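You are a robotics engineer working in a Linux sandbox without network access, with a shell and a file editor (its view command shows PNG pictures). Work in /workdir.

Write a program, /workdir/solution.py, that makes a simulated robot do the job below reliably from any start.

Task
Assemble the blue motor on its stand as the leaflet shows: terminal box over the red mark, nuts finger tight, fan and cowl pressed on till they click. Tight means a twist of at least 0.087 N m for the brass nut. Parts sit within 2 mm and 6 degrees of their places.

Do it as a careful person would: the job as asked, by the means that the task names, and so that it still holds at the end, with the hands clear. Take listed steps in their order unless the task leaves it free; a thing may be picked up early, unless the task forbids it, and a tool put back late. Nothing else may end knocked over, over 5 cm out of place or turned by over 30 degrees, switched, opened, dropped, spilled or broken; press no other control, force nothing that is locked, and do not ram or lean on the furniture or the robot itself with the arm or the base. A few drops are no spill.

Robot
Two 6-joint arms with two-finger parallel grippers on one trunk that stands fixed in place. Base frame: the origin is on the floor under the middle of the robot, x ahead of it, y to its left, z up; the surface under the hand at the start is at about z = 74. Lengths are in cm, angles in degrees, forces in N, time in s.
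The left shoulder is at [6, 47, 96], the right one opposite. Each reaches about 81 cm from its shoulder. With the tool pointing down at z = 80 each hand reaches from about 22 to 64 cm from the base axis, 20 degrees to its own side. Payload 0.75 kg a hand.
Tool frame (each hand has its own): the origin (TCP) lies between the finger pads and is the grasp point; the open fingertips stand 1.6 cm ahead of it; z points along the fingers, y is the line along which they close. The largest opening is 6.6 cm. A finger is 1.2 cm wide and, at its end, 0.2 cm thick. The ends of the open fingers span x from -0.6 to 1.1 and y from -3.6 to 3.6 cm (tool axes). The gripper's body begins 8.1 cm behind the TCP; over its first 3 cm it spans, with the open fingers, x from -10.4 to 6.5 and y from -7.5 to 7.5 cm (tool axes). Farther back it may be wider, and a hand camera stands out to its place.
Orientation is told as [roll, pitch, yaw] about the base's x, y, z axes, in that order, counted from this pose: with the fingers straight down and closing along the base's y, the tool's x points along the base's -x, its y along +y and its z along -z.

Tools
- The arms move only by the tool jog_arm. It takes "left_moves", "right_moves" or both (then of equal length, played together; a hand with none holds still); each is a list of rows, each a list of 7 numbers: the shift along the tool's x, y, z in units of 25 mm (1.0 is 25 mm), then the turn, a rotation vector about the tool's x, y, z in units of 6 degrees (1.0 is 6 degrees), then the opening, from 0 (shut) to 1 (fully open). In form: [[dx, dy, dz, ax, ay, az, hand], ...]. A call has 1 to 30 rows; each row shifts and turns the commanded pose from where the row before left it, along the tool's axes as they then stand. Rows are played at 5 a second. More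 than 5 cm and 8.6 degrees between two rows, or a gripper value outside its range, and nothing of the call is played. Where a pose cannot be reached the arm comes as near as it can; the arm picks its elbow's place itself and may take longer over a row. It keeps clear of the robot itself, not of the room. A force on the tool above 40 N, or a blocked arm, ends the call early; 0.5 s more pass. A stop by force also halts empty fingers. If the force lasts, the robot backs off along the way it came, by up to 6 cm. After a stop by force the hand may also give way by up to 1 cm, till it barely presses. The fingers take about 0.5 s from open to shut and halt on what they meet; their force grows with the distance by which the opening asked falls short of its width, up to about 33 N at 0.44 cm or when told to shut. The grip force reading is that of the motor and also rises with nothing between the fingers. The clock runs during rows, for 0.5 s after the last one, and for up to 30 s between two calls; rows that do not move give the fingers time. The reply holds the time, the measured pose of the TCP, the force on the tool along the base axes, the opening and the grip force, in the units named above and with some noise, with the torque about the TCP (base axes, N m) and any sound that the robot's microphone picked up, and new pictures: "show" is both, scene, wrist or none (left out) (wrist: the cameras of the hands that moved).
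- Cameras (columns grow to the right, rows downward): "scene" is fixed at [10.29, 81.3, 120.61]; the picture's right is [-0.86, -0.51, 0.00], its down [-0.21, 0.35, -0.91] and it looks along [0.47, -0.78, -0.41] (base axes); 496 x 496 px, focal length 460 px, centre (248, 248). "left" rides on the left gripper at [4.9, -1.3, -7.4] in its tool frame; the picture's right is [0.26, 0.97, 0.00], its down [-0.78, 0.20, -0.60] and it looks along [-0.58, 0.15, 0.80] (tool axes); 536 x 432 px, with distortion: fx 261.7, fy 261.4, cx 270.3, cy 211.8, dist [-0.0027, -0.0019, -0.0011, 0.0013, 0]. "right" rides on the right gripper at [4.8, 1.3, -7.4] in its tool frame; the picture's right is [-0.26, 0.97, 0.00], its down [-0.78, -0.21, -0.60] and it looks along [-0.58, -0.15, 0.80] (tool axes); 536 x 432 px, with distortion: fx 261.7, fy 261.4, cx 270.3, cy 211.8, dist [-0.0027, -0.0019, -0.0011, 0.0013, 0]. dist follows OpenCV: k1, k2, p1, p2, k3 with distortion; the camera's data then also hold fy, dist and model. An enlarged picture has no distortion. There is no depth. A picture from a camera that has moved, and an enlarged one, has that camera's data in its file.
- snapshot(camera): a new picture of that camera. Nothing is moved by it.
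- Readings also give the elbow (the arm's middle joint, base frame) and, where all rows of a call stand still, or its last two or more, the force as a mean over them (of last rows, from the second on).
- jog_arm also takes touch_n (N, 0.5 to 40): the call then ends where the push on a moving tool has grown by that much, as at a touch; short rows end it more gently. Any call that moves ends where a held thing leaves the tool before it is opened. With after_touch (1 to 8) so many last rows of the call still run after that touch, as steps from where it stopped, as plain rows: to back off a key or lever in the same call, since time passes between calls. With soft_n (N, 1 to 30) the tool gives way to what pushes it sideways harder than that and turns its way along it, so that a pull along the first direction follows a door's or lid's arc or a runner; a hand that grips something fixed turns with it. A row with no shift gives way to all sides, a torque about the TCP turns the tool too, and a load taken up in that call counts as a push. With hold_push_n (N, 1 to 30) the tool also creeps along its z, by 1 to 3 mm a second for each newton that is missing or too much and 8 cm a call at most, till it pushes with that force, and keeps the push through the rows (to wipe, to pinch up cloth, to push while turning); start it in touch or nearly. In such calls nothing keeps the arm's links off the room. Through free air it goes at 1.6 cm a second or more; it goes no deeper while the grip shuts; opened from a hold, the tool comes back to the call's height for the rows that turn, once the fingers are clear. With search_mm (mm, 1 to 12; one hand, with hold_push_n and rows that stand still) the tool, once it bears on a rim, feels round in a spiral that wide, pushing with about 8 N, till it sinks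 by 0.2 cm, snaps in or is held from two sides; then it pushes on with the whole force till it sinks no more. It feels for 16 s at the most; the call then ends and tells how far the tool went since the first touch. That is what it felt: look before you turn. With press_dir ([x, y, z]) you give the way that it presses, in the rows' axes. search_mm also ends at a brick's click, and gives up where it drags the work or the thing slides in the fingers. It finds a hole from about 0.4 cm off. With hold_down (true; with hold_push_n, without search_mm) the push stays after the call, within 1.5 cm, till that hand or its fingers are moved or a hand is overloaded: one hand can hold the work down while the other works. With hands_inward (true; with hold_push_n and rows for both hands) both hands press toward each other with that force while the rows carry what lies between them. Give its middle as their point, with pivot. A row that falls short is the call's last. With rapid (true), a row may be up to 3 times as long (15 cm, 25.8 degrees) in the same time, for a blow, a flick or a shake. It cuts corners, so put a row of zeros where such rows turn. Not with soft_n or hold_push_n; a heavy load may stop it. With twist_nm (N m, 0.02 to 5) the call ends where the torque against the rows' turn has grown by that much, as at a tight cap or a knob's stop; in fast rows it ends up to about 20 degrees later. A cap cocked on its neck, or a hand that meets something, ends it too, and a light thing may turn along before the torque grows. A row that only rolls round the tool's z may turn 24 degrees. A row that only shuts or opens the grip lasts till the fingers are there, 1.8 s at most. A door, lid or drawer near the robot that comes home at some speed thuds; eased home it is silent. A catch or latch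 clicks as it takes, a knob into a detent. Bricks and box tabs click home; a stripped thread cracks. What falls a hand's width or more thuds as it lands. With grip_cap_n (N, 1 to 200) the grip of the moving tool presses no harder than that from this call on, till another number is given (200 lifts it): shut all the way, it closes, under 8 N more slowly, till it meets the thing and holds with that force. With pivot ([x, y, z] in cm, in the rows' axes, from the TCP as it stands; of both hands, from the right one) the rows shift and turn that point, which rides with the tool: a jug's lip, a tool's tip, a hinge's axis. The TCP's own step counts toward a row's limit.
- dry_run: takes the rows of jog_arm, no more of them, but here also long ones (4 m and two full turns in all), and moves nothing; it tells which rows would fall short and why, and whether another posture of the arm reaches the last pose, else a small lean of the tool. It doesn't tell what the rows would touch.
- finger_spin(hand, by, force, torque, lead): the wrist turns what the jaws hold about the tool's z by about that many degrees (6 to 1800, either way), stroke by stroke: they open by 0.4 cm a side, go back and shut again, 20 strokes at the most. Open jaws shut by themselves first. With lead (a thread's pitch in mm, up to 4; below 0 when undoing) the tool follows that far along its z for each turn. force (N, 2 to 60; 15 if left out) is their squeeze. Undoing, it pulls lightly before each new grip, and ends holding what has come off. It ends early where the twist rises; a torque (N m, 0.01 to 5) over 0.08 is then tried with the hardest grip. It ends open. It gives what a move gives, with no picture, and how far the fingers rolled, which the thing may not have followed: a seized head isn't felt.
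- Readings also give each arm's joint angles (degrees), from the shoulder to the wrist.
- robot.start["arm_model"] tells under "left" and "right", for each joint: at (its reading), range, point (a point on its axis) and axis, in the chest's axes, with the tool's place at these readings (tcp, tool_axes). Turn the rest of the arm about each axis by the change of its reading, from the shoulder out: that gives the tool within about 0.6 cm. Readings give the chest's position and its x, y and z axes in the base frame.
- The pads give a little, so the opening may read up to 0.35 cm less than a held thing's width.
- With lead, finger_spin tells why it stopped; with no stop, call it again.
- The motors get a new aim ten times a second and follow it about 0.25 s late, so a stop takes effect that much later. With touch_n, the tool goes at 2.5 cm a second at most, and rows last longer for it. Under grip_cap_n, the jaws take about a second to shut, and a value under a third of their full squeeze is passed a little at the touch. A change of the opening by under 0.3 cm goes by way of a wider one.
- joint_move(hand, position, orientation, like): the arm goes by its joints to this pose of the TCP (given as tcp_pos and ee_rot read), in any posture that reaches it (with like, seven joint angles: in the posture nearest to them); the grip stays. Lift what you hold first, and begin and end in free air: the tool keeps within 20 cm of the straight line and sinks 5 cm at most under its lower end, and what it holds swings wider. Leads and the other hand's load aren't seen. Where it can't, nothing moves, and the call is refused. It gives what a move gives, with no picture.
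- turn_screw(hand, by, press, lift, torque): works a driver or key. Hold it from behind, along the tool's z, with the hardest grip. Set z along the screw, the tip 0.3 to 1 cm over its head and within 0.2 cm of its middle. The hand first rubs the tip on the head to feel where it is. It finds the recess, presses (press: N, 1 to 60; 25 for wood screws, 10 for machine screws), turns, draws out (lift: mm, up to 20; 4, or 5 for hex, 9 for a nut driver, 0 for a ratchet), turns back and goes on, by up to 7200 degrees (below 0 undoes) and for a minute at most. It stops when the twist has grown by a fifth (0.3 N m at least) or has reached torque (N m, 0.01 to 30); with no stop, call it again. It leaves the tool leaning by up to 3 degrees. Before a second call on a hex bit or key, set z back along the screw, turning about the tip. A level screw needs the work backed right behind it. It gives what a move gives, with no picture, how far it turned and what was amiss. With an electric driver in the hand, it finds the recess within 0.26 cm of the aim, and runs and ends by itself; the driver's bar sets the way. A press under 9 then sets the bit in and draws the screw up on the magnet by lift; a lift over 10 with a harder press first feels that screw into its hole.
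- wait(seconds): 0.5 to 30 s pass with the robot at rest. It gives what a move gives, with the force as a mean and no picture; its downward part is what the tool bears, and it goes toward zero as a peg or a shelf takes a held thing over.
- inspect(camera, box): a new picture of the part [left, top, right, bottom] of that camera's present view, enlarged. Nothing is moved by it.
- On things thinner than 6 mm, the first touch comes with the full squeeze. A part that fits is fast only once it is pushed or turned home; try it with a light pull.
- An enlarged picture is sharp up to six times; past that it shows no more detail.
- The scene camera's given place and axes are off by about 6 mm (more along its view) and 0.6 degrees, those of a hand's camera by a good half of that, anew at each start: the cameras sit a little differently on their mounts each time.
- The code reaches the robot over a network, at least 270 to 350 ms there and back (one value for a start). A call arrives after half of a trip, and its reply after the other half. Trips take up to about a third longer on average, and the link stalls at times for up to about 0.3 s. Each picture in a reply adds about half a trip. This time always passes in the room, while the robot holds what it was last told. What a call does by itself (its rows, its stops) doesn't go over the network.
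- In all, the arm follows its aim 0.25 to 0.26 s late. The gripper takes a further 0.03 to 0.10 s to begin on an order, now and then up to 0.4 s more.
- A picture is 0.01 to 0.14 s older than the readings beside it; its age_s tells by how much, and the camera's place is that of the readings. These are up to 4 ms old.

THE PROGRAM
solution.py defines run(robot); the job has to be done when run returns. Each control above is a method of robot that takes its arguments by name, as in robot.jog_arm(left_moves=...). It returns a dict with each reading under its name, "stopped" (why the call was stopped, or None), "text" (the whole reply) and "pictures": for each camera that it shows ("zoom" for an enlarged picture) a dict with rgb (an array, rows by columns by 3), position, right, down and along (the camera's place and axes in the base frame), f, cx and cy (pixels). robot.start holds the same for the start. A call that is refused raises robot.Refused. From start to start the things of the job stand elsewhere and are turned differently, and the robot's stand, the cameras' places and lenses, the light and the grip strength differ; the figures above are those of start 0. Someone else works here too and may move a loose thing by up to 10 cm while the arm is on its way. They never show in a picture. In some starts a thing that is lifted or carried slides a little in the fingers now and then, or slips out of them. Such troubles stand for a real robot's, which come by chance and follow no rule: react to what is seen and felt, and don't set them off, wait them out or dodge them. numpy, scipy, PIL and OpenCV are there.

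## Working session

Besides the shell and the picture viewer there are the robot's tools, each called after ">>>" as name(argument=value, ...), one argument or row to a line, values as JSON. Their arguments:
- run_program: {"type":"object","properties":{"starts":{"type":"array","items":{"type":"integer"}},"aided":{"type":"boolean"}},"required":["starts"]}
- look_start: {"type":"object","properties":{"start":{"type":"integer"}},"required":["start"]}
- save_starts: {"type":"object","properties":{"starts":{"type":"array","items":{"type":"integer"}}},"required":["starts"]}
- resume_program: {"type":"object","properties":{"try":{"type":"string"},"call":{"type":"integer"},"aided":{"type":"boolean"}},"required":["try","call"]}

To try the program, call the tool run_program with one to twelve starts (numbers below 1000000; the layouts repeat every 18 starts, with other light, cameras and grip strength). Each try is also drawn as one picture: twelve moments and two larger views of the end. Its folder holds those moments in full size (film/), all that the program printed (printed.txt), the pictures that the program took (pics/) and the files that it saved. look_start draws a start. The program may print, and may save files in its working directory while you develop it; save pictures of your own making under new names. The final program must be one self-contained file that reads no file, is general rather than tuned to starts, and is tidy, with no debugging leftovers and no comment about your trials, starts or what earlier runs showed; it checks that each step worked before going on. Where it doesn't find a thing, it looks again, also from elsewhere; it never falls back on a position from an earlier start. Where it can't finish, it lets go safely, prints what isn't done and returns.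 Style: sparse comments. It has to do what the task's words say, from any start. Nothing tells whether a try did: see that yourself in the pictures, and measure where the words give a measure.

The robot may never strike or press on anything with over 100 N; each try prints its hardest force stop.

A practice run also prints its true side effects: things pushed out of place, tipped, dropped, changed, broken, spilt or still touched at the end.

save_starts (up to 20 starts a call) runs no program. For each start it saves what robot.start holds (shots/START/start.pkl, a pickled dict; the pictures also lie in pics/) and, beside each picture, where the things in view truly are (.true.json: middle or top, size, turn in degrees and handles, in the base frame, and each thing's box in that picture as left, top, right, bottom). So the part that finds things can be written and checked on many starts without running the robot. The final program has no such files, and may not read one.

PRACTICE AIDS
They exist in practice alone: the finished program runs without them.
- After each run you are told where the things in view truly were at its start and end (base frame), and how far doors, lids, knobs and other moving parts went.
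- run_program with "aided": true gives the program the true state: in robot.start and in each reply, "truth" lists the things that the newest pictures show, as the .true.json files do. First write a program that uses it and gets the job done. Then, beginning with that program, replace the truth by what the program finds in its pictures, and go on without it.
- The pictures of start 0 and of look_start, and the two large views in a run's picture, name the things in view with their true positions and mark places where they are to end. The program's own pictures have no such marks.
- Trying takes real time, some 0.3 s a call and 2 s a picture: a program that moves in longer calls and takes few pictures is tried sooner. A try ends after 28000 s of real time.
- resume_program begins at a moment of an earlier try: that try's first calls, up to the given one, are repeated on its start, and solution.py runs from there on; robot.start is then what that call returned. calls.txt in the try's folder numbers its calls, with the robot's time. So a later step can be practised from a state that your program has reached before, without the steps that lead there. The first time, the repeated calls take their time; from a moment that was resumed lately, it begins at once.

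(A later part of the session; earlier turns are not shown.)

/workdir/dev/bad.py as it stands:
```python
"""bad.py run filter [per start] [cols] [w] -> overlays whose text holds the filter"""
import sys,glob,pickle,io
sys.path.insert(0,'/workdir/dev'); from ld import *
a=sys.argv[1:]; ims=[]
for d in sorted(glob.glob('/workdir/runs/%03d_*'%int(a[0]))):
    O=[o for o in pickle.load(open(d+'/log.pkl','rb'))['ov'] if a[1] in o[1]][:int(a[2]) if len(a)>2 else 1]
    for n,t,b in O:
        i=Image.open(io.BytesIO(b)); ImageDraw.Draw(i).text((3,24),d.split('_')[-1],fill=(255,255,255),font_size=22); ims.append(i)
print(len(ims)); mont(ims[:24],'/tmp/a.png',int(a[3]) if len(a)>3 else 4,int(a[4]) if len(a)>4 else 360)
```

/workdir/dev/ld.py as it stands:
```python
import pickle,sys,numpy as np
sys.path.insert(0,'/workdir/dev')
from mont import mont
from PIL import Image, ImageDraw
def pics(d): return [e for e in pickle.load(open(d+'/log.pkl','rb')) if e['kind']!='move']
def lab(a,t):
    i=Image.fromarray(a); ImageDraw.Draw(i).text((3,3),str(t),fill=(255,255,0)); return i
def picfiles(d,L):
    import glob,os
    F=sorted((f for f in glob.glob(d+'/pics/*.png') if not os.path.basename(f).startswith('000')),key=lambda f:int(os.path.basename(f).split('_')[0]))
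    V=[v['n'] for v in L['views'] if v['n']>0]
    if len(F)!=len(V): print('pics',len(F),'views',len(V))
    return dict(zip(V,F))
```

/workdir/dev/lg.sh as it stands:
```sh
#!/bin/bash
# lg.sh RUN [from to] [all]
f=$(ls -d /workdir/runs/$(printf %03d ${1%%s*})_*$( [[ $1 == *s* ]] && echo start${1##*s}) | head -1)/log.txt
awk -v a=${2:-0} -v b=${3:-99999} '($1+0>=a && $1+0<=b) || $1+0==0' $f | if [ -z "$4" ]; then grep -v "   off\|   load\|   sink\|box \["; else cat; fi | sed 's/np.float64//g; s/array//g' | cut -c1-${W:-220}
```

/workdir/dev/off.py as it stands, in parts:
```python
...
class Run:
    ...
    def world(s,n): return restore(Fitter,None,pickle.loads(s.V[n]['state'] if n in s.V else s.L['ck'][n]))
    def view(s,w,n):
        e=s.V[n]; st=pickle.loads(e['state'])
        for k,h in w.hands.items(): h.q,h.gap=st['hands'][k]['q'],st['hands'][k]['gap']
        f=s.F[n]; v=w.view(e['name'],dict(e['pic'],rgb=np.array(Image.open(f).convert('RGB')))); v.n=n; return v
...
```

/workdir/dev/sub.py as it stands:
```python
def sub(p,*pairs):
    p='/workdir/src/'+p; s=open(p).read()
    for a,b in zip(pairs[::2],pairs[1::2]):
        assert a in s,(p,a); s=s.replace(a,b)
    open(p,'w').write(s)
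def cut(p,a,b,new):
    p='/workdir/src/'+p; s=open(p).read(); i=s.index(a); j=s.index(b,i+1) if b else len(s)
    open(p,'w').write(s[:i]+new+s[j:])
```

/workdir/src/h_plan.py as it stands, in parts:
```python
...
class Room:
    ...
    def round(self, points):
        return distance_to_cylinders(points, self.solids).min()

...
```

```bash
cd /workdir && cat src/e_world.py src/g_survey.py
```

```text
# ---------------------------------------------------------------- what is where

# Unknowns of an arm: joint offsets, camera mount, sag, and play that differs from pose to pose.
PLAY_DOUBT = np.array([0.04, 0.05, 0.07, 0.1, 0.1, 0.1])
ARM_DOUBT = np.r_[1, 0.7, 0.7, 3, 1.5, 3, [0.35] * 3, [0.35] * 3, 0.25, 0.25, 0.4, PLAY_DOUBT]
SLOT = {'left': slice(0, 21), 'right': slice(21, 42), 'scene': slice(42, 48), 'stand': slice(48, 54)}


class World:
    """Estimates the errors of arms and cameras together with the poses of the things that they see."""

    def __init__(self, robot):
        self.robot = robot
        self.x = np.zeros(54)
        self.cov = np.diag(np.r_[ARM_DOUBT, ARM_DOUBT, [0.7] * 3, [0.6] * 3, 3, 3, 0.03, 0.01, 0.01, 4] ** 2)
        self.hands = {name: Hand(robot, name, self.x[SLOT[name]]) for name in ('left', 'right')}
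        self.stand_guess = np.eye(4)
        self.stand = Thing(STAND, 'stand', np.eye(4))
        self.things, self.trays, self.bench = [], [], None
        self.lost_at, self.doubtful, self.done = {}, [], 0
        self.lenses = {name: View(picture).lens() for name, picture in robot.start['pictures'].items()}

    def anchor(self, name, x=None, joints=None):
        x = self.x if x is None else x
        if name == 'bench':
            return np.eye(4)
        if name == 'stand':
            return nudged(self.stand_guess, x[SLOT[name]])
        return self.hands[name].tool(joints and joints[name], x[SLOT[name]])

    def pose(self, thing):
        return self.anchor(thing.anchor) @ thing.local

    def camera(self, view, x=None):
        x = self.x if x is None else x
        if view.name == 'scene':
            return nudged(view.read, x[SLOT['scene']])
        return self.anchor(view.name, x, view.joints) @ self.hands[view.name].eye(x[SLOT[view.name]])

    def motor(self):
        return [self.stand] + [t for t in self.things if t.anchor == 'stand']

    def fingers(self, hand):
        return [Thing(None, hand.name, frame([0, side * hand.gap / 2, 0]), spread(0.01, 0.01, 0.1, 0.1), shape)
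                for side, shape in FINGERTIPS.items()]

    def forget_play(self, hand, scale=1.0):
        at = np.arange(54)[SLOT[hand.name]][15:]
        self.x[at] = self.cov[at] = self.cov[:, at] = 0
        self.cov[at, at] = (PLAY_DOUBT * scale) ** 2

    def view(self, name, picture):
        view = View(picture)
        view.name, view.joints = name, {n: hand.q for n, hand in self.hands.items()}
        if name in self.hands:
            hand = self.hands[name]
            hand.q = view.joints[name] = hand.joints_at(view.read @ inv(hand.mount), hand.q)
            for side in (-1, 1):
                corners = np.array([[(x, side * (y + hand.gap / 2), z) for x in (x0, x1) for y in (y0, y1)]
                                    for z, x0, x1, y0, y1 in FINGER])
                uv = view.pixels(carry(inv(hand.eye()), corners))
                for a, b in zip(uv, uv[1:]):
                    cv2.fillConvexPoly(view.free, cv2.convexHull(np.r_[a, b].astype(np.int32)), 0)
            view.free = cv2.erode(view.free, np.ones((2 * int(1.5 + view.f / 250) + 1,) * 2, np.uint8))
        view.pose = self.camera(view)
        return view

    def look(self, name, point=None, radius=None):
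        """A new picture, enlarged round a point if one is given."""
        if point is None:
            return self.view(name, self.robot.snapshot(camera=name)['pictures'][name])
        f, centre, size, pose = self.lenses[name]
        if name in self.hands:
            pose = self.hands[name].tool() @ self.hands[name].eye()
        local = carry(inv(pose), point)
        scale = f / max(local[2], 1)
        half = size * np.clip(radius * scale / size[1], 1 / 12, 0.49)
        middle = np.clip(centre + local[:2] * scale, half, size - half)
        box = [int(round(v)) for v in (*(middle - half), *(middle + half))]
        return self.view(name, self.robot.inspect(camera=name, box=box)['pictures']['zoom'])

    def fit(self, view, things, learn=True, search=0.0, start=None):
        """Draws the things' edges onto those of the picture and leaves on each how well it then matches.

        The first thing is sought up to `search` cm away. Returns a function that makes the outcome the new belief.
        """
        loose = [t for t in things if t.doubt is not None]
        slots = {t: slice(54 + 6 * i, 60 + 6 * i) for i, t in enumerate(loose)}
        cov = block_diag(self.cov if learn else np.eye(54) * 1e-10, *[t.doubt + np.eye(6) * 1e-10 for t in loose])
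        prior = np.linalg.inv(cov)
        d = np.zeros(len(cov))
        if start is not None:
            d[:54] = start

        def anchors(x):
            into = inv(self.camera(view, x))
            return {name: into @ self.anchor(name, x, view.joints) for name in {t.anchor for t in things}}

        def poses():
            at = anchors(self.x + d[:54])
            return [at[t.anchor] @ (nudged(t.local, d[slots[t]]) if t in slots else t.local) for t in things]

        base = anchors(self.x)
        drift = {name: np.zeros((6, len(d))) for name in base}
        for name in ({view.name} | set(base)) & set(SLOT) if learn else ():
            for i in range(54)[SLOT[name]]:
                for key, moved in anchors(self.x + 0.01 * np.eye(54)[i]).items():
                    drift[key][:, i] = gap_to(np.eye(4), moved @ inv(base[key])) * 100
        levers = []
        for t, M in zip(things, poses()):
            lever = drift[t.anchor].copy()
            if t in slots:
                R = base[t.anchor][:3, :3]
                lever[:, slots[t]] = np.block([[R, np.radians(np.cross(M[:3, 3], R.T)).T], [0 * R, R]])
            levers.append(lever)

        def outlines():
            placed = list(zip(things, poses()))
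            return [view.edges_of(t.shape, M, [(o.shape, N) for o, N in placed if o is not t and o.kind])
                    for t, M in placed]

        seen = outlines()
        if search and len(seen[0][0]) > 10:
            M, rows = poses()[0], seen[0][0]
            middle = carry(M, rows[:, :3].mean(0))
            grid = np.array([(x, y, 0) for x in range(-15, 16) for y in range(-15, 16)]) * search / 15
            score = view.likeness(rows, M, grid, max(1.5, search / 15 * view.f / middle[2]))
            shift = grid[np.argmax(score * (1 - 0.1 * (grid ** 2).sum(1) / search ** 2))]
            across = np.c_[np.eye(2), -middle[:2] / middle[2]]
            J = np.c_[across, np.radians(np.cross(middle, across))] @ levers[0]
            d += cov @ J.T @ np.linalg.solve(J @ cov @ J.T + 1e-6 * np.eye(2), shift[:2])
        for turn, width in enumerate((5, 5, 4, 3, 3, 2, 2, 1.5, 1.2, 1.2)):
            if turn == 5 or (search and turn == 0):
                seen = outlines()
            H, b = prior.copy(), -prior @ d
            for t, M, lever, (rows, share) in zip(things, poses(), levers, seen):
                t.match, t.seen = 0.0, share
                if len(rows) < 8:
                    continue
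                local = carry(M, rows[:, :3])
                normals = view.normals(local, rows[:, 3:6] @ M[:3, :3].T)
                scale = view.f / local[:, 2]
                sigma = np.hypot(width, 0.008 * width * scale)
                offsets, strength = view.edges_across(view.pixels(local), normals, int(2.3 * sigma.mean()) + 1)
                pull = strength * np.exp(-0.5 * (offsets / sigma[:, None]) ** 2)
                total = pull.sum(1) + 1e-9
                weight = rows[:, 9] * total / (total + 0.25) / (3 * sigma ** 2)
                g = np.c_[normals, -(normals * local[:, :2]).sum(1) / local[:, 2]] * scale[:, None]
                J = np.c_[g, np.radians(np.cross(local, g))]
                H += lever.T @ (J.T @ (J * weight[:, None])) @ lever
                b += lever.T @ (J.T @ (weight * (pull * offsets).sum(1) / total))
                t.match = float(np.average(np.minimum(2 * pull.max(1), 1), weights=rows[:, 9]))
            d += np.linalg.solve(H, b)
        for t, M in zip(things, poses()):
            t.tint = float(view.tint(t.shape, M)[0])

        def accept():
            after = np.linalg.inv(H)
            if learn:
                self.x += d[:54]
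                self.cov = (after[:54, :54] + after[:54, :54].T) / 2
                view.pose = self.camera(view)
            for thing, slot in slots.items():
                thing.local, thing.doubt = nudged(thing.local, d[slot]), after[slot, slot]
        return accept

    def find_box(self, view, stator, margin=0.0):
        """Turns the stator's model by quarters till its box and cup lie on their edges; True if it was turned."""
        scores = [margin, 0, 0, 0]
        for k in range(4):
            M = inv(view.pose) @ self.pose(stator) @ frame(R=rot_z(90 * k))
            rows = view.edges_of(stator.shape, M)[0]
            rows = rows[np.abs(rows[:, :2]).max(1) > 4.5]
            rows[:, 9] = 1
            if len(rows):
                blur = max(1, 0.07 * view.f / M[2, 3])
                scores[k] += view.likeness(rows, M, np.zeros((1, 3)), blur)[0] * len(rows) / (len(rows) + 10)
        log('box', np.array(scores))
        stator.local = stator.local @ frame(R=rot_z(90 * np.argmax(scores)))
        return np.argmax(scores) > 0

    def detect(self, view, kind, centre, radius, count, least, fallen=False):
        """Things that look like this kind and lie near centre, the best matching first."""
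        period = 90 if kind is STATOR else kind.period
        turns = np.arange(0, period, 25 / kind.radius ** 0.7 if kind is not NUT else 15) if period else [0]
        rests = [frame(UP * kind.levels[0], rot_z(a)) for a in turns]
        if fallen and kind.lying:
            lying = frame(-rot_y(90)[:, 2] * kind.height / 2, rot_y(90))
            rests += [frame(UP * (kind.levels[0] + kind.lying), rot_z(a)) @ lying
                      for a in np.arange(0, 360, 20 / kind.span ** 0.5)]
        step = float(np.clip(0.16 * kind.span ** 0.6, 0.15, 0.4))
        found = []
        for T in view.candidates(kind.shape, rests, np.asarray(centre), radius, step, 2 * count + 3):
            thing = Thing(kind, 'bench', T, spread(0.5, 0.12 if len(kind.levels) == 1 else 0.4, 0.3, 8))
            self.fit(view, [thing], learn=False)()
            thing.sight = view.pose[:3, 3] - self.middle(thing)
            if thing.match > least and thing.tint > 0.45 and thing.seen > 0.5:
                found.append(thing)
        best = []
        for thing in sorted(found, key=lambda t: -t.match):
            if all(norm(self.middle(thing) - self.middle(other)) > 1.3 * kind.radius for other in best):
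                best.append(thing)
        return best[:count]

    def middle(self, thing):
        return carry(self.pose(thing), UP * thing.kind.height / 2)


# ---------------------------------------------------------------- finding things

class Finder(Mover):
    """Calibrates the arms on the stand and finds the parts."""

    def see_fingers(self, hand):
        view = self.look(hand.name, carry(hand.tool(), [0.3, 0, 0.8]), 4.5)
        view.free[:] = 1
        fingers = self.fingers(hand)
        accept = self.fit(view, fingers, search=0.9)
        if min(finger.match for finger in fingers) > 0.45:
            accept()

    def stand_sightings(self):
        """Likely poses of the stand, from one picture after another."""
        middle = np.array([48.0, 3.0, DECK])
        for thing in self.detect(self.look('scene', middle, 22), STAND, middle, 24, 2, 0.4):
            yield thing.local
        for y in (10, -10, 28, -28):
            spot = middle * [1, 0, 1] + [0, y, 0]
            hand = self.nearest_hand(spot)
            self.face(hand, spot, 30)
            for thing in self.detect(self.look(hand.name), STAND, spot, 20, 2, 0.35):
                yield thing.local

    def see_stand(self, hand, first):
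        view = self.look(hand.name, carry(self.pose(self.stand), UP * 2), 11 if first else 9)
        best = (0.42, None)
        for twist, roll in ((0, 0), (4, 0), (-4, 0), (0, 4), (0, -4), (3, 3), (3, -3), (-3, 3), (-3, -3))[:9 if first else 1]:
            start = np.zeros(len(self.x))
            start[SLOT[hand.name]][[3, 5]] = twist, roll
            accept = self.fit(view, self.motor(), search=3.5 if first else 0.8, start=start)
            if self.stand.match > best[0]:
                best = (self.stand.match, accept)
        log('stand', hand.name, best[0], self.stand.match)
        if best[1]:
            best[1]()
        return best[1] is not None

    def calibrate(self, hand):
        good = 0
        for lean, turn, roll in ((5, 0, 0), (5, 25, 0), (15, 50, 15), (32, 0, 0), (15, -50, -15), (-10, -20, 10)):
            self.face(hand, carry(self.pose(self.stand), UP * 2), 24, lean, turn, roll)
            good += self.see_stand(hand, first=not good) or (good and self.see_stand(hand, first=True))
        log('errors', hand.name, hand.errors[:15], 'stand', self.pose(self.stand)[:3, 3], heading(self.pose(self.stand)[:, 0]))
        return good >= 4

    def find_stand(self):
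        for hand in self.hands.values():
            self.see_fingers(hand)
        x, cov = self.x.copy(), self.cov.copy()
        for pose in self.stand_sightings():
            self.stand_guess = frame([*pose[:2, 3], DECK], rot_z(heading(pose[:, 0])))
            if all(self.calibrate(hand) for hand in self.hands.values()):
                return
            self.x[:], self.cov = x, cov.copy()
        raise Trouble('the stand was not found')

    def lacking(self, kind):
        return NEEDED[kind] - sum(thing.kind is kind for thing in self.things)

    def is_new(self, view, thing):
        """Whether what was seen is something else than a piece of a known thing."""
        middle, eye = self.middle(thing), view.pose[:3, 3]
        ray = middle + np.outer(np.arange(-3, 15, 0.3), unit(eye - middle))
        for other in [self.stand] + self.things:
            depth = distance_to_cylinders(carry(inv(self.pose(other)), ray), other.kind.bulk).min(1)
            if depth[10] < -0.3 or (thing.kind.span < 1 and other is not self.stand and depth.min() < 0.2):
                return False
            if other.kind is thing.kind and norm(self.middle(other) - middle) < 1.3 * thing.kind.radius:
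                return False
        return True

    def examine(self, camera, thing, search, least):
        """Looks closely at a thing and sharpens its pose, trying each height at which it may lie. False if it is not there."""
        kind, T, best = thing.kind, thing.local, (-1, None)
        view = self.look(camera, self.middle(thing), 1.15 * kind.span + search + 0.6)
        for level in kind.levels:
            rise = level + (kind.lying if abs(T[2, 2]) < 0.5 else 0) - T[2, 3]
            guess = shifted(T, thing.sight * rise / thing.sight[2])
            twin = Thing(kind, 'bench', guess, spread(search / 2, min(0.08, 0.025 * kind.span), 0.3, 6))
            self.fit(view, [twin], learn=False, search=search)()
            score = twin.match - 0.3 * min(norm((twin.local - guess)[:2, 3]), 0.6) + 0.08 * (level == kind.levels[0])
            if twin.match > least and twin.tint > 0.45 and twin.seen > 0.3 and score > best[0]:
                best = (score, twin)
        if best[1]:
            thing.local, thing.match = best[1].local, best[1].match
            thing.sight = view.pose[:3, 3] - self.middle(thing)
            if kind is STATOR:
                self.find_box(view, thing, 0.1 * (thing in self.things))
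        keep(self, view, [thing], 'NOT SEEN %.2f %.2f' % (twin.match, twin.tint)) if not best[1] else None
        return best[1] is not None

    def gather(self, view, kinds, centre, radius, fallen=False):
        """Adds the missing things that a picture shows; each has to pass a closer look."""
        for kind in filter(self.lacking, kinds):
            count = NEEDED[kind] + 1 + (kind.span < 1)
            for thing in self.detect(view, kind, centre, radius, count, kind.least_match - 0.15, fallen):
                if self.lacking(kind) and self.is_new(view, thing) and self.examine(view.name, thing, 0.6, kind.least_match):
                    log('FOUND', kind.name, thing.local[:3, 3], thing.match)
                    self.things.append(thing)

    def bench_edge(self):
        """How near to the robot the bench reaches: to the first long line that runs in front of the stand."""
        stand = self.pose(self.stand)
        spot = carry(stand, [15, 5, BENCH - DECK])
        hand = self.nearest_hand(spot)
        self.face(hand, spot, 28, -8, 25 * -hand.side)
        view, ahead = self.look(hand.name), np.arange(12, stand[0, 3] - 18.5, 0.1)
        M = inv(view.pose) @ stand @ frame([20, 0, BENCH - DECK])
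        score = view.likeness(Shape(0.25).line((0, -10, 0), (0, 20, 0)).creases, M, np.outer(ahead - 20, M[:3, 0]), 1.5)
        log('edge', score.max(), ahead[np.argmax(score > max(0.2, 0.6 * score.max()))])
        return stand[0, 3] - ahead[np.argmax(score > max(0.2, 0.6 * score.max()))]

    def survey_board(self, turn):
        """Looks for small parts round those that are known, and round each new one in turn."""
        small, looked = [kind for kind in NEEDED if kind.span < 2], []
        known = [self.middle(thing) for thing in self.things if thing.kind in small]
        if known and any(map(self.lacking, small)):
            hand = self.nearest_hand(known[0])
            self.face(hand, np.mean(known, 0), 24, 5, turn)
            for thing in self.things:
                spot = self.middle(thing)
                if thing.kind in small and any(map(self.lacking, small)) and all(norm(spot - old) > 4 for old in looked):
                    looked.append(spot)
                    self.gather(self.look(hand.name, spot, 8), small, spot, 8)

    def survey(self):
        stand = self.pose(self.stand)[:3, 3] - 3 * UP
        large = [kind for kind in NEEDED if kind.span > 1]
        for x, y in ((-10, -20), (6, -20), (-3, -36), (8, 0), (-14, 0), (8, 18), (-10, 24), (9, 32)):
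            if any(map(self.lacking, large)):
                spot = stand + [x, y, 0]
                hand = self.hands['right' if y < 0 else 'left']
                self.face(hand, spot, 28)
                self.gather(self.look(hand.name), large, spot, 20, y > 0)
        for turn in (0, 30, -30):
            self.survey_board(turn)
        for rotor in self.things:
            if rotor.kind is ROTOR and rotor.local[2, 2] > 0.5 and rotor.local[2, 3] > BENCH + 0.4 and self.lacking(BLOCK):
                self.things.append(Thing(BLOCK, 'bench', frame([*rotor.local[:2, 3], BENCH])))
        self.trays = [(*self.middle(t)[:2], 3.2, BENCH, TRAY_TOP) for t in self.things
                      if t.kind.span < 2 and t.local[2, 3] > BENCH + 0.5]
        covered = np.concatenate([carry(self.pose(t), t.kind.cloud)[:, :2] for t in self.things + [self.stand]])
        self.bench = np.minimum(covered.min(0), [self.bench_edge() + 0.5, 0]), covered.max(0)
        log('lacking', [(k.name, self.lacking(k)) for k in NEEDED if self.lacking(k)])

    def lose(self, thing):
        self.lost_at[thing.kind] = np.r_[self.middle(thing)[:2], BENCH]
        self.things.remove(thing)

    def confirm(self, hand, thing, search):
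        """Makes sure that a thing still lies as it did."""
        before, middle = thing.local, self.middle(thing)
        if not self.examine(hand.name, thing, search, thing.kind.least_match - 0.1):
            self.lose(thing)
            raise Trouble(f'the {thing.kind.name} is no longer where it was')
        if norm(self.middle(thing) - middle) > 1.2 or norm(gap_to(before, thing.local)[3:]) > 45:
            raise Trouble(f'the {thing.kind.name} has been moved')

    def seek(self, kind, spot, turn=0):
        """Looks for missing parts of a kind round a spot, standing or lying."""
        hand = self.nearest_hand(spot)
        with suppress(Trouble):
            self.face(hand, spot, 26, 0, turn * hand.side)
            if kind.span > 1:
                self.gather(self.look(hand.name), [kind], spot, 20, True)
            for x, y in ((0, 0), (-8, -8), (-8, 8), (8, -8), (8, 8)) * (kind.span < 2):
                if self.lacking(kind):
                    self.gather(self.look(hand.name, spot + [x, y, 0], 8), [kind], spot + [x, y, 0], 8, True)

    def loose(self, kind):
        """A part of this kind that is still to be put on. A missing one is sought outward from where it was lost."""
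        low, high = self.bench
        usual = np.mean(self.trays, 0)[[0, 1, 3]] if self.trays and kind.span < 2 else self.pose(self.stand)[:3, 3]
        near = self.lost_at.get(kind, usual)
        grid = [np.array([x, y, BENCH]) for x in np.arange(low[0] + 6, high[0] + 6, 14)
                for y in np.arange(low[1], high[1] + 10, 16)]
        looks = [(near, 0), (near, 50), *[(spot, 0) for spot in sorted(grid, key=lambda spot: norm(spot - near))]]
        while not (known := [t for t in self.things if t.kind is kind and t.anchor == 'bench']):
            if not looks:
                raise Trouble(f'the {kind.name} was not found', 5)
            self.seek(kind, *looks.pop(0))
        return max(known, key=lambda t: t.match)
```

```bash
cd /workdir && W=170 dev/lg.sh 51s55 850 875; python dev/bad.py 51 "NOT SEEN" 1 4 400
```

```text
850    snug 0.22 [0.06 0.14 0.23] 1.15
851    snug 0.15 [-0.14 -0.16  0.15] 1.18
852    snug 0.19 [-0.19 -0.18  0.17] 1.22
858   fit left end sh 0.54/0.24 stand 0.63/0.12 stator 0.63/0.15 nut 0.90/0.05 nut 0.30/1.00 washer 0.93/0.45 washer 0.77/0.12 d [-0.  0. -0. -0.  0. -0.]
858   fit left nut 0.93/1.00 d [-0.01 -0.01  0.06  0.02 -0.06 -8.64]
858   fit left nut 0.94/1.00 d [ -0.01  -0.01   0.06   0.07  -0.03 -28.33]
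858   fit left nut 0.93/1.00 d [-0.01 -0.02  0.06 -0.07 -0.09 10.87]
858   fit left nut 0.93/1.00 d [-0.02 -0.02 -0.2   0.03 -0.09 -8.62]
858   fit left nut 0.93/1.00 d [ -0.03  -0.02  -0.2    0.07  -0.07 -28.32]
858   fit left nut 0.93/1.00 d [-0.02 -0.02 -0.2  -0.06 -0.13 10.91]
858   fit left nut 0.40/1.00 d [ 0.02  0.    0.06  0.07  0.22 -7.87]
858   fit left nut 0.37/1.00 d [  0.02   0.01   0.06   0.05   0.24 -26.28]
858   fit left nut 0.40/1.00 d [ 0.03 -0.01  0.06  0.06  0.25 11.04]
858 NUT 0.94 0.98 [0.01 0.01 0.06] -8.33
859 === CK step 13 nut real 2143 cpu 104 clock 1626.90
859 plan nut 6.26 left 20.00 [-3.68  3.68  7.38]
861   fit left nut 0.97/1.00 d [-0.01 -0.27  0.    0.05  0.12  0.15]
861   fit left nut 0.67/1.00 d [-0.22  0.38  0.02  0.05  0.04 -0.22]
861 TROUBLE the nut is no longer where it was
862 === CK step 13 nut real 2146 cpu 104 clock 1632.70
864   detect nut [([28.9, 30.1, 75.1], 0.92)] 0.5s
865   fit left nut 0.97/1.00 d [ 0.02  0.01  0.01 -0.03 -0.03 -1.25]
865   fit left nut 0.73/1.00 d [ 0.01  0.02  0.01 -0.01  0.07 -1.55]
865 FOUND nut [28.95 30.11 75.01] 0.97
865 plan nut 6.25 left 20.00 [-3.68  3.68  7.38]
867   fit left nut 0.98/1.00 d [-0.12 -0.2   0.    0.05  0.09  0.23]
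867   fit left nut 0.72/1.00 d [-0.46  0.52  0.02  0.11  0.08  0.05]
867 TROUBLE the nut is no longer where it was
868 === CK step 13 nut real 2153 cpu 105 clock 1646.20
870   detect nut [([28.9, 30.1, 75.1], 0.91)] 0.4s
871   fit left nut 0.96/1.00 d [ 0.01  0.01  0.   -0.02 -0.04 -0.97]
871   fit left nut 0.74/1.00 d [-0.01  0.01  0.01 -0.    0.06 -1.21]
871 FOUND nut [28.95 30.11 75.  ] 0.96
871 plan nut 6.25 left 20.00 [-3.68  3.68  7.38]
873   fit left nut 0.97/1.00 d [-0.13 -0.16  0.    0.06  0.12  0.45]
873   fit left nut 0.71/1.00 d [-0.47  0.55  0.02  0.1   0.07  0.1 ]
873 TROUBLE the nut is no longer where it was
874 === CK step 13 nut real 2160 cpu 106 clock 1659.80
10
```

View /tmp/a.png

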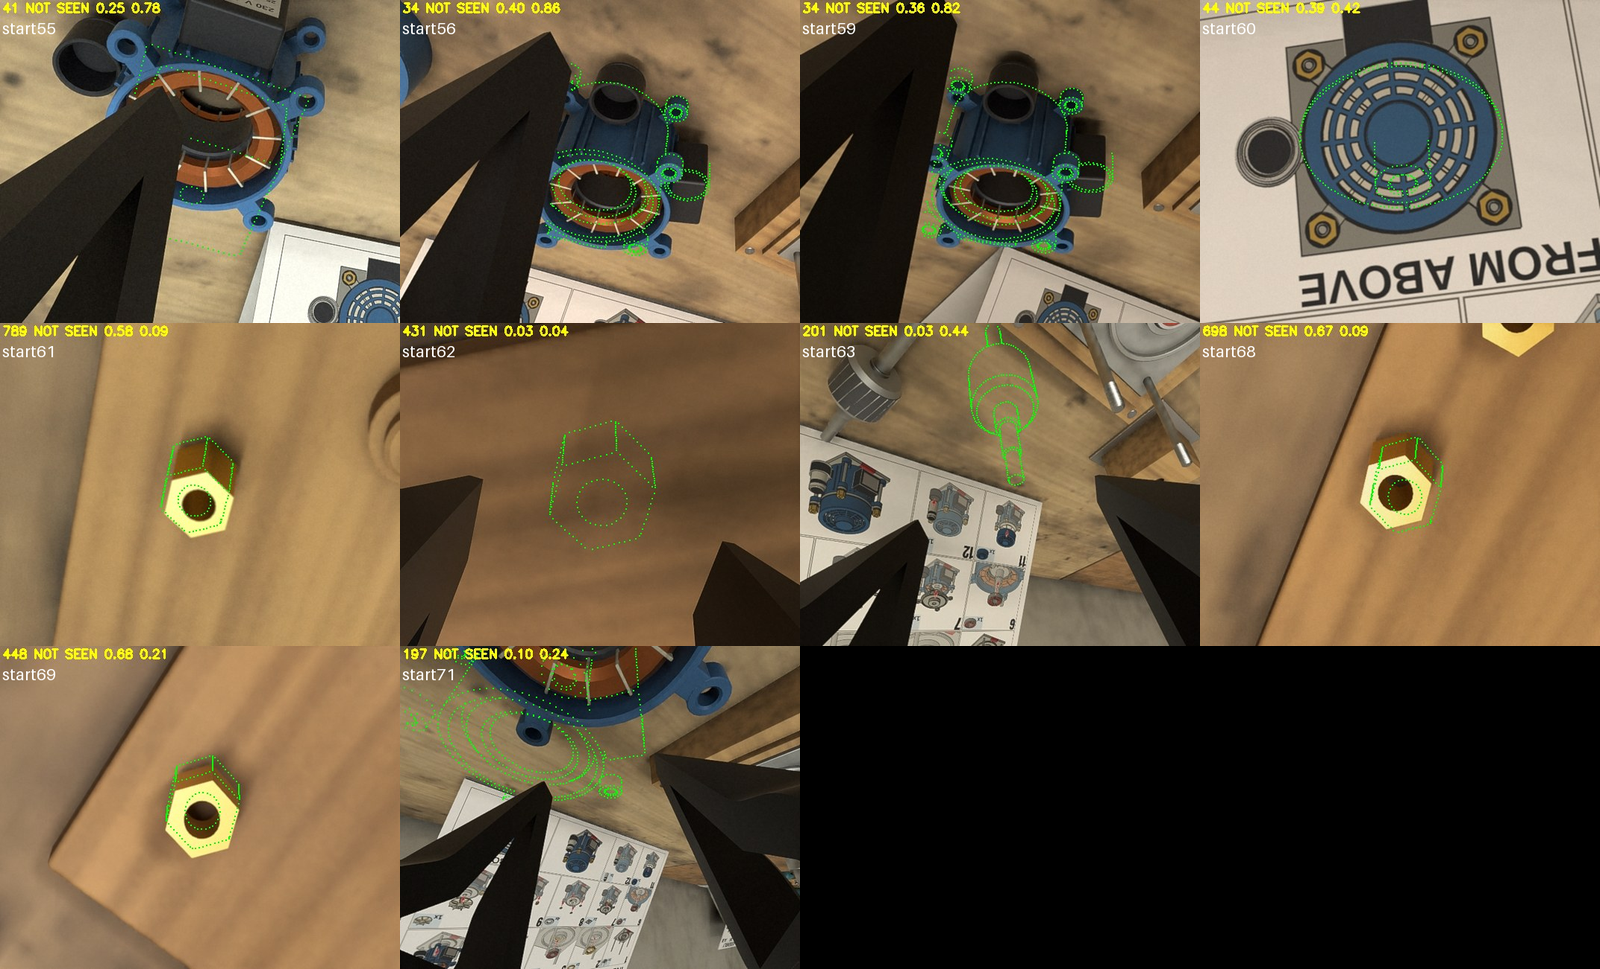

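```bash
cd /workdir && cat src/c_vision.py; sed -n 1,200p src/b_parts.py | grep -n "Kind(" -A3 | head -90
```

```text
# ---------------------------------------------------------------- pictures

class View:
    """One picture, with the best known pose of its camera."""

    def __init__(self, picture):
        self.f, self.centre = picture['f'], np.array([picture['cx'], picture['cy']])
        self.rgb = np.ascontiguousarray(picture['rgb'])
        if 'dist' in picture:
            ideal = np.array([[self.f, 0, self.centre[0]], [0, self.f, self.centre[1]], [0, 0, 1]])
            lens = ideal.copy()
            lens[1, 1] = picture['fy']
            maps = cv2.initUndistortRectifyMap(lens, np.array(picture['dist'], float), None, ideal,
                                               self.rgb.shape[1::-1], cv2.CV_32FC1)
            self.rgb = cv2.remap(self.rgb, *maps, cv2.INTER_CUBIC, borderMode=cv2.BORDER_REPLICATE)
        u, _, vt = np.linalg.svd(np.array([picture['right'], picture['down'], picture['along']], float).T)
        self.read = frame(picture['position'], u @ vt)
        self.pose = self.read
        self.size = np.array(self.rgb.shape[1::-1])
        self.free = np.ones(self.rgb.shape[:2], np.uint8)
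        self.cache = {}
        tone = cv2.GaussianBlur(np.log(self.rgb.astype(np.float32) + 30), (0, 0), 0.9)
        self.gx = cv2.Sobel(tone, cv2.CV_32F, 1, 0, scale=0.125)
        self.gy = cv2.Sobel(tone, cv2.CV_32F, 0, 1, scale=0.125)
        self.grain = max(0.005, float(np.median(np.sqrt((self.gx[::3, ::3] ** 2 + self.gy[::3, ::3] ** 2).sum(2)))))

    def lens(self):
        return self.f, self.centre, self.size, self.read

    def pixels(self, local):
        return self.centre + self.f * local[..., :2] / np.maximum(local[..., 2:], 0.3)

    def project(self, points):
        return self.pixels(carry(inv(self.pose), points))

    def shows(self, uv, margin=3):
        inside = ((uv > margin) & (uv < self.size - 1 - margin)).all(-1)
        at = np.clip(np.rint(uv).astype(int), 0, self.size - 1)
        return inside & (self.free[at[..., 1], at[..., 0]] > 0)

    def normals(self, local, tangents):
        t = tangents[:, :2] - local[:, :2] / local[:, 2:] * tangents[:, 2:]
        return unit(np.c_[-t[:, 1], t[:, 0]])

    def edges_across(self, uv, normals, reach):
        """Places and strengths of the edges met along each normal."""
        steps = np.arange(-reach - 1, reach + 2)
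        at = (uv[:, None] + normals[:, None] * steps[:, None]).astype(np.float32)
        gx, gy = (cv2.remap(g, at, None, cv2.INTER_LINEAR) for g in (self.gx, self.gy))
        nx, ny = normals[:, 0, None, None], normals[:, 1, None, None]
        across = np.sqrt(((gx * nx + gy * ny) ** 2).sum(2))
        along = np.sqrt(((gy * nx - gx * ny) ** 2).sum(2))[:, 1:-1]
        before, here, after = across[:, :-2], across[:, 1:-1], across[:, 2:]
        peak = (here >= before) & (here > after) & (here > 2 * along) & (here > 1.8 * self.grain)
        peak &= cv2.remap(self.free, at, None, cv2.INTER_NEAREST)[:, 1:-1] > 0
        offset = steps[1:-1] + peak * 0.5 * (before - after) / (before - 2 * here + after - 1e-9)
        return offset, peak * here ** 2 / (here ** 2 + (5 * self.grain) ** 2)

    def field(self, blur):
        """Edge directions as doubled angles, so that they can be blurred and summed."""
        blur = round(1.4 ** round(math.log(max(blur, 0.7), 1.4)), 1)
        if blur not in self.cache:
            xx, yy, xy = (self.gx ** 2).sum(2), (self.gy ** 2).sum(2), (self.gx * self.gy).sum(2)
            scale = self.free / (xx + yy + (4 * self.grain) ** 2)
            self.cache[blur] = cv2.GaussianBlur(np.dstack([(xx - yy) * scale, 2 * xy * scale]), (0, 0), blur)
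        return self.cache[blur]

    def colour(self, name):
        if name not in self.cache:
            r, g, b = cv2.split(np.log(cv2.GaussianBlur(self.rgb, (0, 0), 0.7).astype(np.float32) + 6))
            light = g - np.median(g[self.free > 0])
            tests = {'grey': lambda: np.minimum(np.minimum(0.4 - r + b, 0.25 + r - b), light + 0.9),
                     'pale': lambda: np.minimum(np.minimum(0.52 - r + b, 0.25 + r - b), light + 0.7),
                     'blue': lambda: b - r - 0.25,
                     'red': lambda: np.minimum(r - g - 0.35, r - 2 * g + b - 0.15),
                     'brass': lambda: np.minimum(g - b - 0.55, 3 * g - 2 * r - b - 0.1),
                     'brown': lambda: r - b - 0.3,
                     'dim': lambda: -0.1 - light,
                     'dark': lambda: -0.3 - light}
            self.cache[name] = np.clip(0.5 + tests[name]() / 0.16, 0, 1).astype(np.float32)
        return self.cache[name]

    def edges_of(self, shape, M, blockers=()):
        """The outline that the picture should show of a shape at M in the camera's frame."""
        rows = shape.outline(inv(M)[:3, 3])
        local = carry(M, rows[:, :3])
        keep = self.shows(self.pixels(local))
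        lifted = carry(M, rows[:, :3] + 0.03 * rows[:, 6:9] + 0.03 * UP)
        for other, N in blockers:
            keep[keep] = ~other.hides(carry(inv(N), lifted[keep]), inv(N)[:3, 3])
        return rows[keep], rows[keep, 9].sum() / (rows[:, 9].sum() + 1e-9)

    def tint(self, shape, M, shifts=np.zeros((1, 3)), unseen=0.6):
        """How well the colours agree, for each shift of the shape."""
        worst, counted = np.ones(len(shifts)), np.zeros(len(shifts))
        eye = inv(M)[:3, 3]
        for name, spots in shape.spots.items():
            spots = spots[~(shape.hides(spots, eye) | shape.hides(spots, eye - 0.45 * norm(eye) * UP))]
            if len(spots):
                uv = self.pixels(carry(M, spots) + shifts[:, None]).astype(np.float32)
                shown = self.shows(uv)
                hits = cv2.remap(self.colour(name), uv, None, cv2.INTER_LINEAR) * shown
                worst = np.minimum(worst, (hits.sum(1) + 0.3) / (shown.sum(1) + 0.5))
                counted += shown.sum(1)
        return np.where(counted >= 4, worst, unseen)

    def likeness(self, rows, M, shifts, blur):
        """How well the edges agree, for each shift of the outline."""
        rows = rows[::len(rows) // 160 + 1]
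        local = carry(M, rows[:, :3])
        nx, ny = self.normals(local, rows[:, 3:6] @ M[:3, :3].T).T
        pattern = np.c_[nx * nx - ny * ny, 2 * nx * ny] * rows[:, 9:10] / rows[:, 9].sum()
        uv = self.pixels(local.astype(np.float32) + shifts[:, None].astype(np.float32)).astype(np.float32)
        return cv2.remap(self.field(blur), uv, None, cv2.INTER_LINEAR).reshape(len(shifts), -1) @ pattern.ravel()

    def candidates(self, shape, rests, centre, radius, step, count):
        """The likeliest poses of a shape that lies in one of the given ways near centre."""
        into = inv(self.pose)
        tile = min(2 * radius, 8.0)
        line = np.arange(-tile / 2 + step / 2, tile / 2, step)
        grid = np.array([(x, y, 0) for x in line for y in line])
        shifts = grid @ into[:3, :3].T
        n = math.ceil(2 * radius / tile)
        found = []
        for i, j in np.ndindex(n, n):
            middle = np.r_[centre[:2] + (np.array([i, j]) - (n - 1) / 2) * tile, 0]
            for rest in rests:
                M = into @ shifted(rest, middle)
                if M[2, 3] < 5 or (np.abs(self.pixels(M[:3, 3]) - self.size / 2) >
                                   self.size / 2 + (tile + 4) * self.f / M[2, 3]).any():
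                    continue
                tint = self.tint(shape, M, shifts, 0)
                keep = np.flatnonzero(tint > 0.45)
                if len(keep):
                    blur = max(0.7, 0.5 * step * self.f / M[2, 3])
                    score = self.likeness(shape.outline(inv(M)[:3, 3]), M, shifts[keep], blur) * tint[keep]
                    score *= math.hypot(1, blur / 2)
                    found += [(score[k], shifted(rest, middle + grid[keep[k]])) for k in np.argsort(-score)[:25]]
        best = []
        for _, T in sorted(found, key=lambda f: -f[0]):
            if all(norm(T[:3, 3] - B[:3, 3]) > 3 * step or np.trace(T[:3, :3].T @ B[:3, :3]) < 2 for B in best):
                best.append(T)
                if len(best) == count:
                    break
        return best
143:STAND = Kind('stand', stand_shape(), [(0, 0, 1.72, 0, 0.87), (0, 0, 7.3, -4, 0), *[(x, y, 0.28, 0, 8.05) for x, y in RODS],
144-                                      *[(1.25 * x, 1.25 * y, 3.2, -4, -0.5) for x, y in RODS]], 360, (DECK,))
145:STATOR = Kind('stator', stator_shape(), [(0, 0, 4.15, 0, 6.6), (*CUP, 1.5, 1.2, 3.5), (5.1, 1, 1.15, 1.7, 5.35),
146-                                         (5.1, -1, 1.15, 1.7, 5.35), *[(x, y, 0.75, 0, 6.6) for x, y in RODS]], 360,
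147-              weight=0.8)
148:SHIELD = Kind('end shield', shield_shape(), [(0, 0, 4.2, 0, 0.8), (0, 0, 1.8, 0, 2.1),
149-                                             *[(x, y, 0.72, 0.2, 0.8) for x, y in RODS]], 90, (BENCH + 0.13,))
150:COWL = Kind('cowl', cowl_shape(), [(0, 0, 4.2, 0, 3.1), (0, 0, 1.5, 3.1, 4.1)], least_match=0.68)
151:FAN = Kind('fan', fan_shape(), [(0, 0, 3.4, 0, 1.15), (0, 0, 0.9, 0, 2.1)], least_match=0.68)
152:ROTOR = Kind('rotor', rotor_shape(), [(0, 0, 0.5, 0, 13.5), (0, 0, 2.0, 4.7, 8.35)], 0, (BENCH, BENCH + 0.7), 2.0, 0.35)
153:CAPACITOR = Kind('capacitor', capacitor_shape(), [(0, 0, 1.25, 0, 5.2)], lying=1.25, least_match=0.76)
154:BEARING = Kind('bearing', bearing_shape(), [(0, 0, 1.3, 0, 0.8)], 0, SMALL_LEVELS, least_match=0.66)
155:SPACER = Kind('spacer ring', spacer_shape(), [(0, 0, 1.25, 0, 0.4)], 0, (TRAY_TOP + 0.7, *SMALL_LEVELS), least_match=0.62)
156:WASHER = Kind('washer', washer_shape(), [(0, 0, 0.7, 0, 0.2)], 0, (TRAY_TOP + 0.9, *SMALL_LEVELS), least_match=0.74)
157:NUT = Kind('nut', nut_shape(), [(0, 0, 0.69, 0, 1.1)], 60, SMALL_LEVELS, lying=0.6, least_match=0.74)
158:BLOCK = Kind('wooden block', block_shape(), [(0, 0, 5.8, 0, 0.2), *[(x / 2, y / 2, 2.3, 0, 5.35) for x, y in RODS]], 90)
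159-NEEDED = {STATOR: 1, COWL: 1, SHIELD: 1, FAN: 1, ROTOR: 1, CAPACITOR: 1, BLOCK: 1, BEARING: 2, SPACER: 1, NUT: 4, WASHER: 4}
160-
161-
```

```bash
cd /workdir && cat dev/off.py | head -80; grep -n "def nut_shape" -A12 src/b_parts.py; grep -n "spots" src/a_geom.py src/b_parts.py | head
```

```text
"""offline replay helpers"""
import glob,pickle,time,os,sys
for _f in sorted(glob.glob('/workdir/src/*.py'))+['/workdir/dev/hooks.py']: exec(compile(open(_f).read(),_f,'exec'))
sys.path.insert(0,'/workdir/dev')
from ld import lab,mont,Image,picfiles
def log(*a): pass
class Run:
    def __init__(s,name):
        s.d=glob.glob('/workdir/runs/'+name)[0]; s.L=pickle.load(open(s.d+'/log.pkl','rb')); s.V={v['n']:v for v in s.L['views']}; s.F=picfiles(s.d,s.L)
    def world(s,n): return restore(Fitter,None,pickle.loads(s.V[n]['state'] if n in s.V else s.L['ck'][n]))
    def view(s,w,n):
        e=s.V[n]; st=pickle.loads(e['state'])
        for k,h in w.hands.items(): h.q,h.gap=st['hands'][k]['q'],st['hands'][k]['gap']
        f=s.F[n]; v=w.view(e['name'],dict(e['pic'],rgb=np.array(Image.open(f).convert('RGB')))); v.n=n; return v
def truth_of(s):
    import re
    blk=open('/workdir/truth_all.txt').read().split('--- ')[1:][s%18]; out=[]
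    for l in blk.strip().split('\n')[1:]:
        a=[eval(t) for t in re.findall(r'\[[^\]]*\]',l)]; out.append((l.split('[')[0].strip(),np.array(a[0]),float(l.split(']')[2].split()[0])))
    return out
class Fake: pass
def fresh(s):
    r=Fake(); r.start=pickle.load(open(f'/workdir/shots/{s}/start.pkl','rb')); return Fitter(r)
88:def nut_shape():
89-    """The flats face x."""
90-    corners = [rot_z(30 + 60 * i)[:2, 0] * 0.693 for i in range(6)]
91-    s = Shape(0.07).prism(corners, 0, 1.1, (0.7, 0.7, 1)).turned([(0.4, 1.1, 0), (0.315, 1.1, 1.5), (0, 1.1)])
92-    return s.paint('brass', 0.47, 1.14)
93-
94-
95-def block_shape():
96-    s = Shape(0.3).box(-3.45, 3.45, -3.45, 3.45, 0.2, 5.35, (0.5, 0.3, 0.5)).box(-4.4, 4.4, -4.4, 4.4, 0, 0.2, (0, 0, 1))
97-    s.turned([(1, 5.35, 0), (0.58, 5.35, 3), (0, 5.35)])
98-    return s.paint('dark', 0.2, 5.4).paint('brown', 2.0, 5.4)
99-
100-
src/a_geom.py:115:        self.spots = {}
src/a_geom.py:178:        self.spots[colour] = np.r_[self.spots.get(colour, np.zeros((0, 3))), ring(radius, z, 8) + [*at, 0]]
```

```bash
cd /workdir && cat > dev/t50.py <<'E'
exec(open('/workdir/dev/off.py').read())
for name,n in (('051_start55',861),('051_start59',767),('051_start61',789),('051_start68',698),('051_start69',448),('051_start69',836)):
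    R=Run(name)
    if n not in R.V: continue
    w=R.world(n); v=R.view(w,n)
    h,wd=v.rgb.shape[:2]
    c=v.rgb[h//2-90:h//2+90,wd//2-90:wd//2+90].reshape(-1,3).astype(int)
    c=c[np.argsort(-c.sum(1))[:1500]]
    print(name,n,np.percentile(c,[10,50,90],axis=0).round().tolist(), 'median',np.median(v.rgb.reshape(-1,3),0))
E
python dev/t50.py; W=200 dev/lg.sh 51s60 75 135 | grep -v "fit \|detect" | head -70
```

```text
051_start55 861 [[242.0, 241.0, 179.0], [243.0, 243.0, 182.0], [249.0, 244.0, 186.0]] median [131. 106.  73.]
051_start59 767 [[254.0, 252.0, 180.0], [255.0, 254.0, 184.0], [255.0, 255.0, 188.0]] median [160. 123.  82.]
051_start61 789 [[254.0, 254.0, 164.0], [255.0, 255.0, 169.0], [255.0, 255.0, 173.0]] median [172. 136.  89.]
051_start68 698 [[245.0, 236.0, 171.0], [247.0, 238.0, 177.0], [250.0, 240.0, 184.0]] median [162. 124.  78.]
051_start69 448 [[254.0, 249.0, 155.0], [255.0, 251.0, 158.0], [255.0, 252.0, 163.0]] median [168. 129.  90.]
051_start69 836 [[254.0, 254.0, 165.0], [255.0, 255.0, 170.0], [255.0, 255.0, 174.0]] median [184. 144. 102.]
79 gap 2.36 for 2.50
81 taken [0.06 0.03 0.09 0.53 0.98 0.11] [ 1.  -0.1 -5.6]
81 bring 1.57 150
91 === CK hover real 200 cpu 28 clock 153.80
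91 down [-0.04 -0.    1.04] 0.75
93 === CK leg real 202 cpu 28 clock 157.30
94 SITS spacer ring 0.92 0.98 0.69
95 === CK step 1 bearing real 204 cpu 28 clock 159.20
95 plan bearing 1.10 left 0.00 [0.  0.  0.4]
99 TROUBLE the bearing is no longer where it was
100 === CK step 1 bearing real 213 cpu 28 clock 167.50
100 plan bearing 1.03 left 0.00 [0.  0.  0.4]
102 TROUBLE the bearing is no longer where it was
103 === CK step 1 bearing real 217 cpu 29 clock 171.50
127 FOUND bearing [40.72 30.85 74.99] 0.78
132 plan bearing 1.11 left 0.00 [0.  0.  0.4]
134 TROUBLE the bearing is no longer where it was
135 === CK step 1 bearing real 259 cpu 31 clock 199.60
```

```bash
cd /workdir && python - <<'E'
exec(open('/workdir/dev/sub.py').read())
sub('c_vision.py',"""'brass': lambda: np.minimum(g - b - 0.55, 3 * g - 2 * r - b - 0.1),""","""'brass': lambda: np.minimum(g - b - 0.55 + 2.5 * np.clip(g - 5.3, 0, 0.16), 3 * g - 2 * r - b - 0.1),""")
E
W=200 dev/lg.sh 51s60 96 103; python dev/ov.py 51s60 97,99,102,134 4 400
```

```text
99   fit left bearin 0.03/1.00 d [-1.35 -1.07  0.   -0.   -0.01 -0.01]
99   fit left bearin 0.04/1.00 d [-0.73  0.2   0.   -0.   -0.   -0.01]
99 TROUBLE the bearing is no longer where it was
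100 === CK step 1 bearing real 213 cpu 28 clock 167.50
100 plan bearing 1.03 left 0.00 [0.  0.  0.4]
102   fit left bearin 0.02/1.00 d [-1.01  0.25 -0.   -0.    0.    0.01]
102   fit left bearin 0.03/1.00 d [-1.1   0.48 -0.   -0.   -0.    0.  ]
102 TROUBLE the bearing is no longer where it was
103 === CK step 1 bearing real 217 cpu 29 clock 171.50
3
```

View /tmp/a.png

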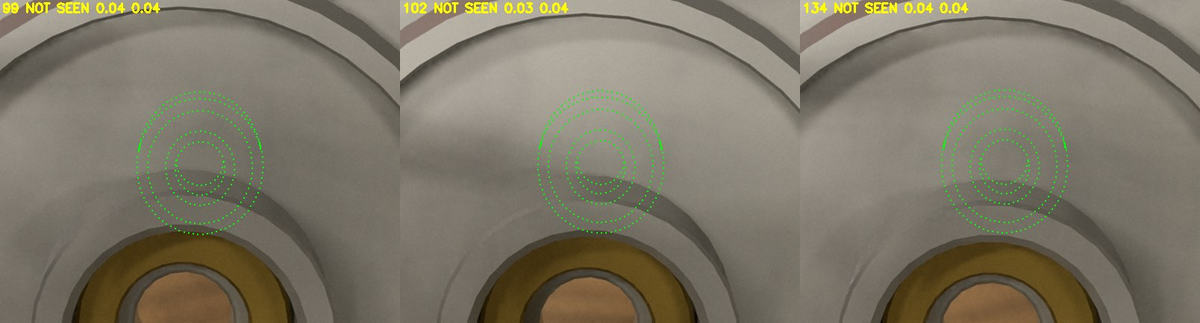

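```bash
cd /workdir && sed -n '88,100p' runs/051_start60/moves.txt | cut -c1-260; sed -n '88,100p' runs/051_start60/calls.txt | cut -c1-200; ls runs/051_start60/film | head -30; cat src/f_move.py
```

```text
88 149.0 s inspect
89 151.0 s jog_arm
90 152.4 s jog_arm
91 153.8 s jog_arm
92 155.0 s jog_arm
93 157.3 s jog_arm
94 157.6 s inspect
95 159.2 s wait
96 161.2 s jog_arm
97 162.2 s joint_move
98 165.6 s jog_arm
99 165.9 s inspect
100 167.5 s wait
00_0s.png
01_25s.png
02_46s.png
03_73s.png
04_95s.png
05_124s.png
06_151s.png
07_191s.png
08_226s.png
09_280s.png
10_332s.png
11_401s.png


# ---------------------------------------------------------------- getting about

OVERHEAD = BENCH + 16.5


def distance_to_cylinders(points, cylinders):
    x, y, radius, z0, z1 = cylinders.T
    out = np.hypot(points[:, 0:1] - x, points[:, 1:2] - y) - radius
    over = np.maximum(points[:, 2:3] - z1, z0 - points[:, 2:3])
    return np.where((out > 0) & (over > 0), np.hypot(out, over), np.maximum(out, over))


def lowest(T, load):
    points = [FINGER_POINTS[:8] + [0, 3.3, 0], FINGER_POINTS[:8] - [0, 3.5, 0], BODY_CORNERS]
    if load:
        points.append(carry(load.local, load.kind.cloud))
    return carry(T, np.concatenate(points))[:, 2].min()


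def climb(hand, T, level, load):
    """Poses from T straight up, till all of the hand and its load is above the level."""
    poses, lift, weight = [T], 0, weight_of(load)
    stretch = max(min(hand.stretch(T) + 0.3, 60.3), longest_stretch(weight) + 0.6 - weight / 2)
    while lowest(poses[-1], load) < level:
        lift += min(1 + lift / 2, 3 - 2 * weight, level + 0.2 - lowest(poses[-1], load))
        poses.append(hand.leaned_to_reach(shifted(T, UP * lift), stretch))
    return poses


def route(hand, start, goal, load):
    """The way up, and the way across and down again; a short way is taken at the height of its ends."""
    way = gap_to(start, goal)
    level = max(lowest(start, load), lowest(goal, load)) - 0.3 if norm(way[:2]) < 2.5 and norm(way[3:]) < 8 else OVERHEAD
    for extra in (0, 2, 4, 6):
        up, down = climb(hand, start, level + extra, load), climb(hand, goal, level + extra, load)
        a, b = hand.inverse(hand.spared(up, load)[-1]), hand.inverse(down[-1])
        steps = int(np.abs((b - a) / [3, 4, 5, 7, 7, 7]).max() * (1 + 1.5 * weight_of(load))) + 2
        across = [hand.forward(q) for q in np.linspace(a, b, steps)[1:-1]]
        if all(lowest(T, load) > level - 0.7 for T in across):
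            break
    return up[1:], across + down[::-1]


class Mover(World):
    """Moves the hands between places without meeting anything."""

    def travel(self, hand, goal):
        for _ in range(2):
            up, onward = route(hand, hand.tool(), goal, hand.load)
            why = None
            if hand.drift > 20 and not weight_of(hand.load) and lowest(onward[0], hand.load) > OVERHEAD - 1:
                why, up = hand.follow(up), []
                hand.resync()
            why = why or hand.follow(up + onward)
            self.forget_play(hand)
            if not why and norm(gap_to(hand.tool(), goal)[:3]) < 2:
                return
        raise Trouble(f'the {hand.name} arm does not get there')

    def park(self, hand):
        spot = frame(hand.shoulder + [27, 6 * hand.side, 5], attitude(13 * hand.side, 0))
        if norm(hand.tool()[:3, 3] - spot[:3, 3]) > 3:
            self.travel(hand, spot)

    def use(self, hand):
        for other in self.hands.values():
            if other is not hand:
                self.park(other)
        return hand

    def nearest_hand(self, point):
        return min(self.hands.values(), key=lambda hand: norm(hand.shoulder[:2] - point[:2]))

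    def face(self, hand, point, distance=24.0, lean=0.0, turn=0.0, roll=0.0):
        """Goes to where the hand's camera looks at a point from above everything else."""
        eye, yaw, hand.opening = hand.eye(), heading(point - hand.shoulder), 1.0
        for more in range(0, 60, 4):
            R = rot_z(yaw) @ rot_y(-more) @ attitude(turn, lean) @ rot([roll, 0, 0])
            T = frame(point - R @ carry(eye, [0, -0.25 * distance, 0.97 * distance]), R)
            T = shifted(T, [max(0, 24 - T[0, 3]), 0, max(0, OVERHEAD + 0.3 - lowest(T, hand.load))])
            if hand.reaches(T):
                return self.travel(self.use(hand), T)
        raise Trouble(f'the {hand.name} arm cannot look there')
```

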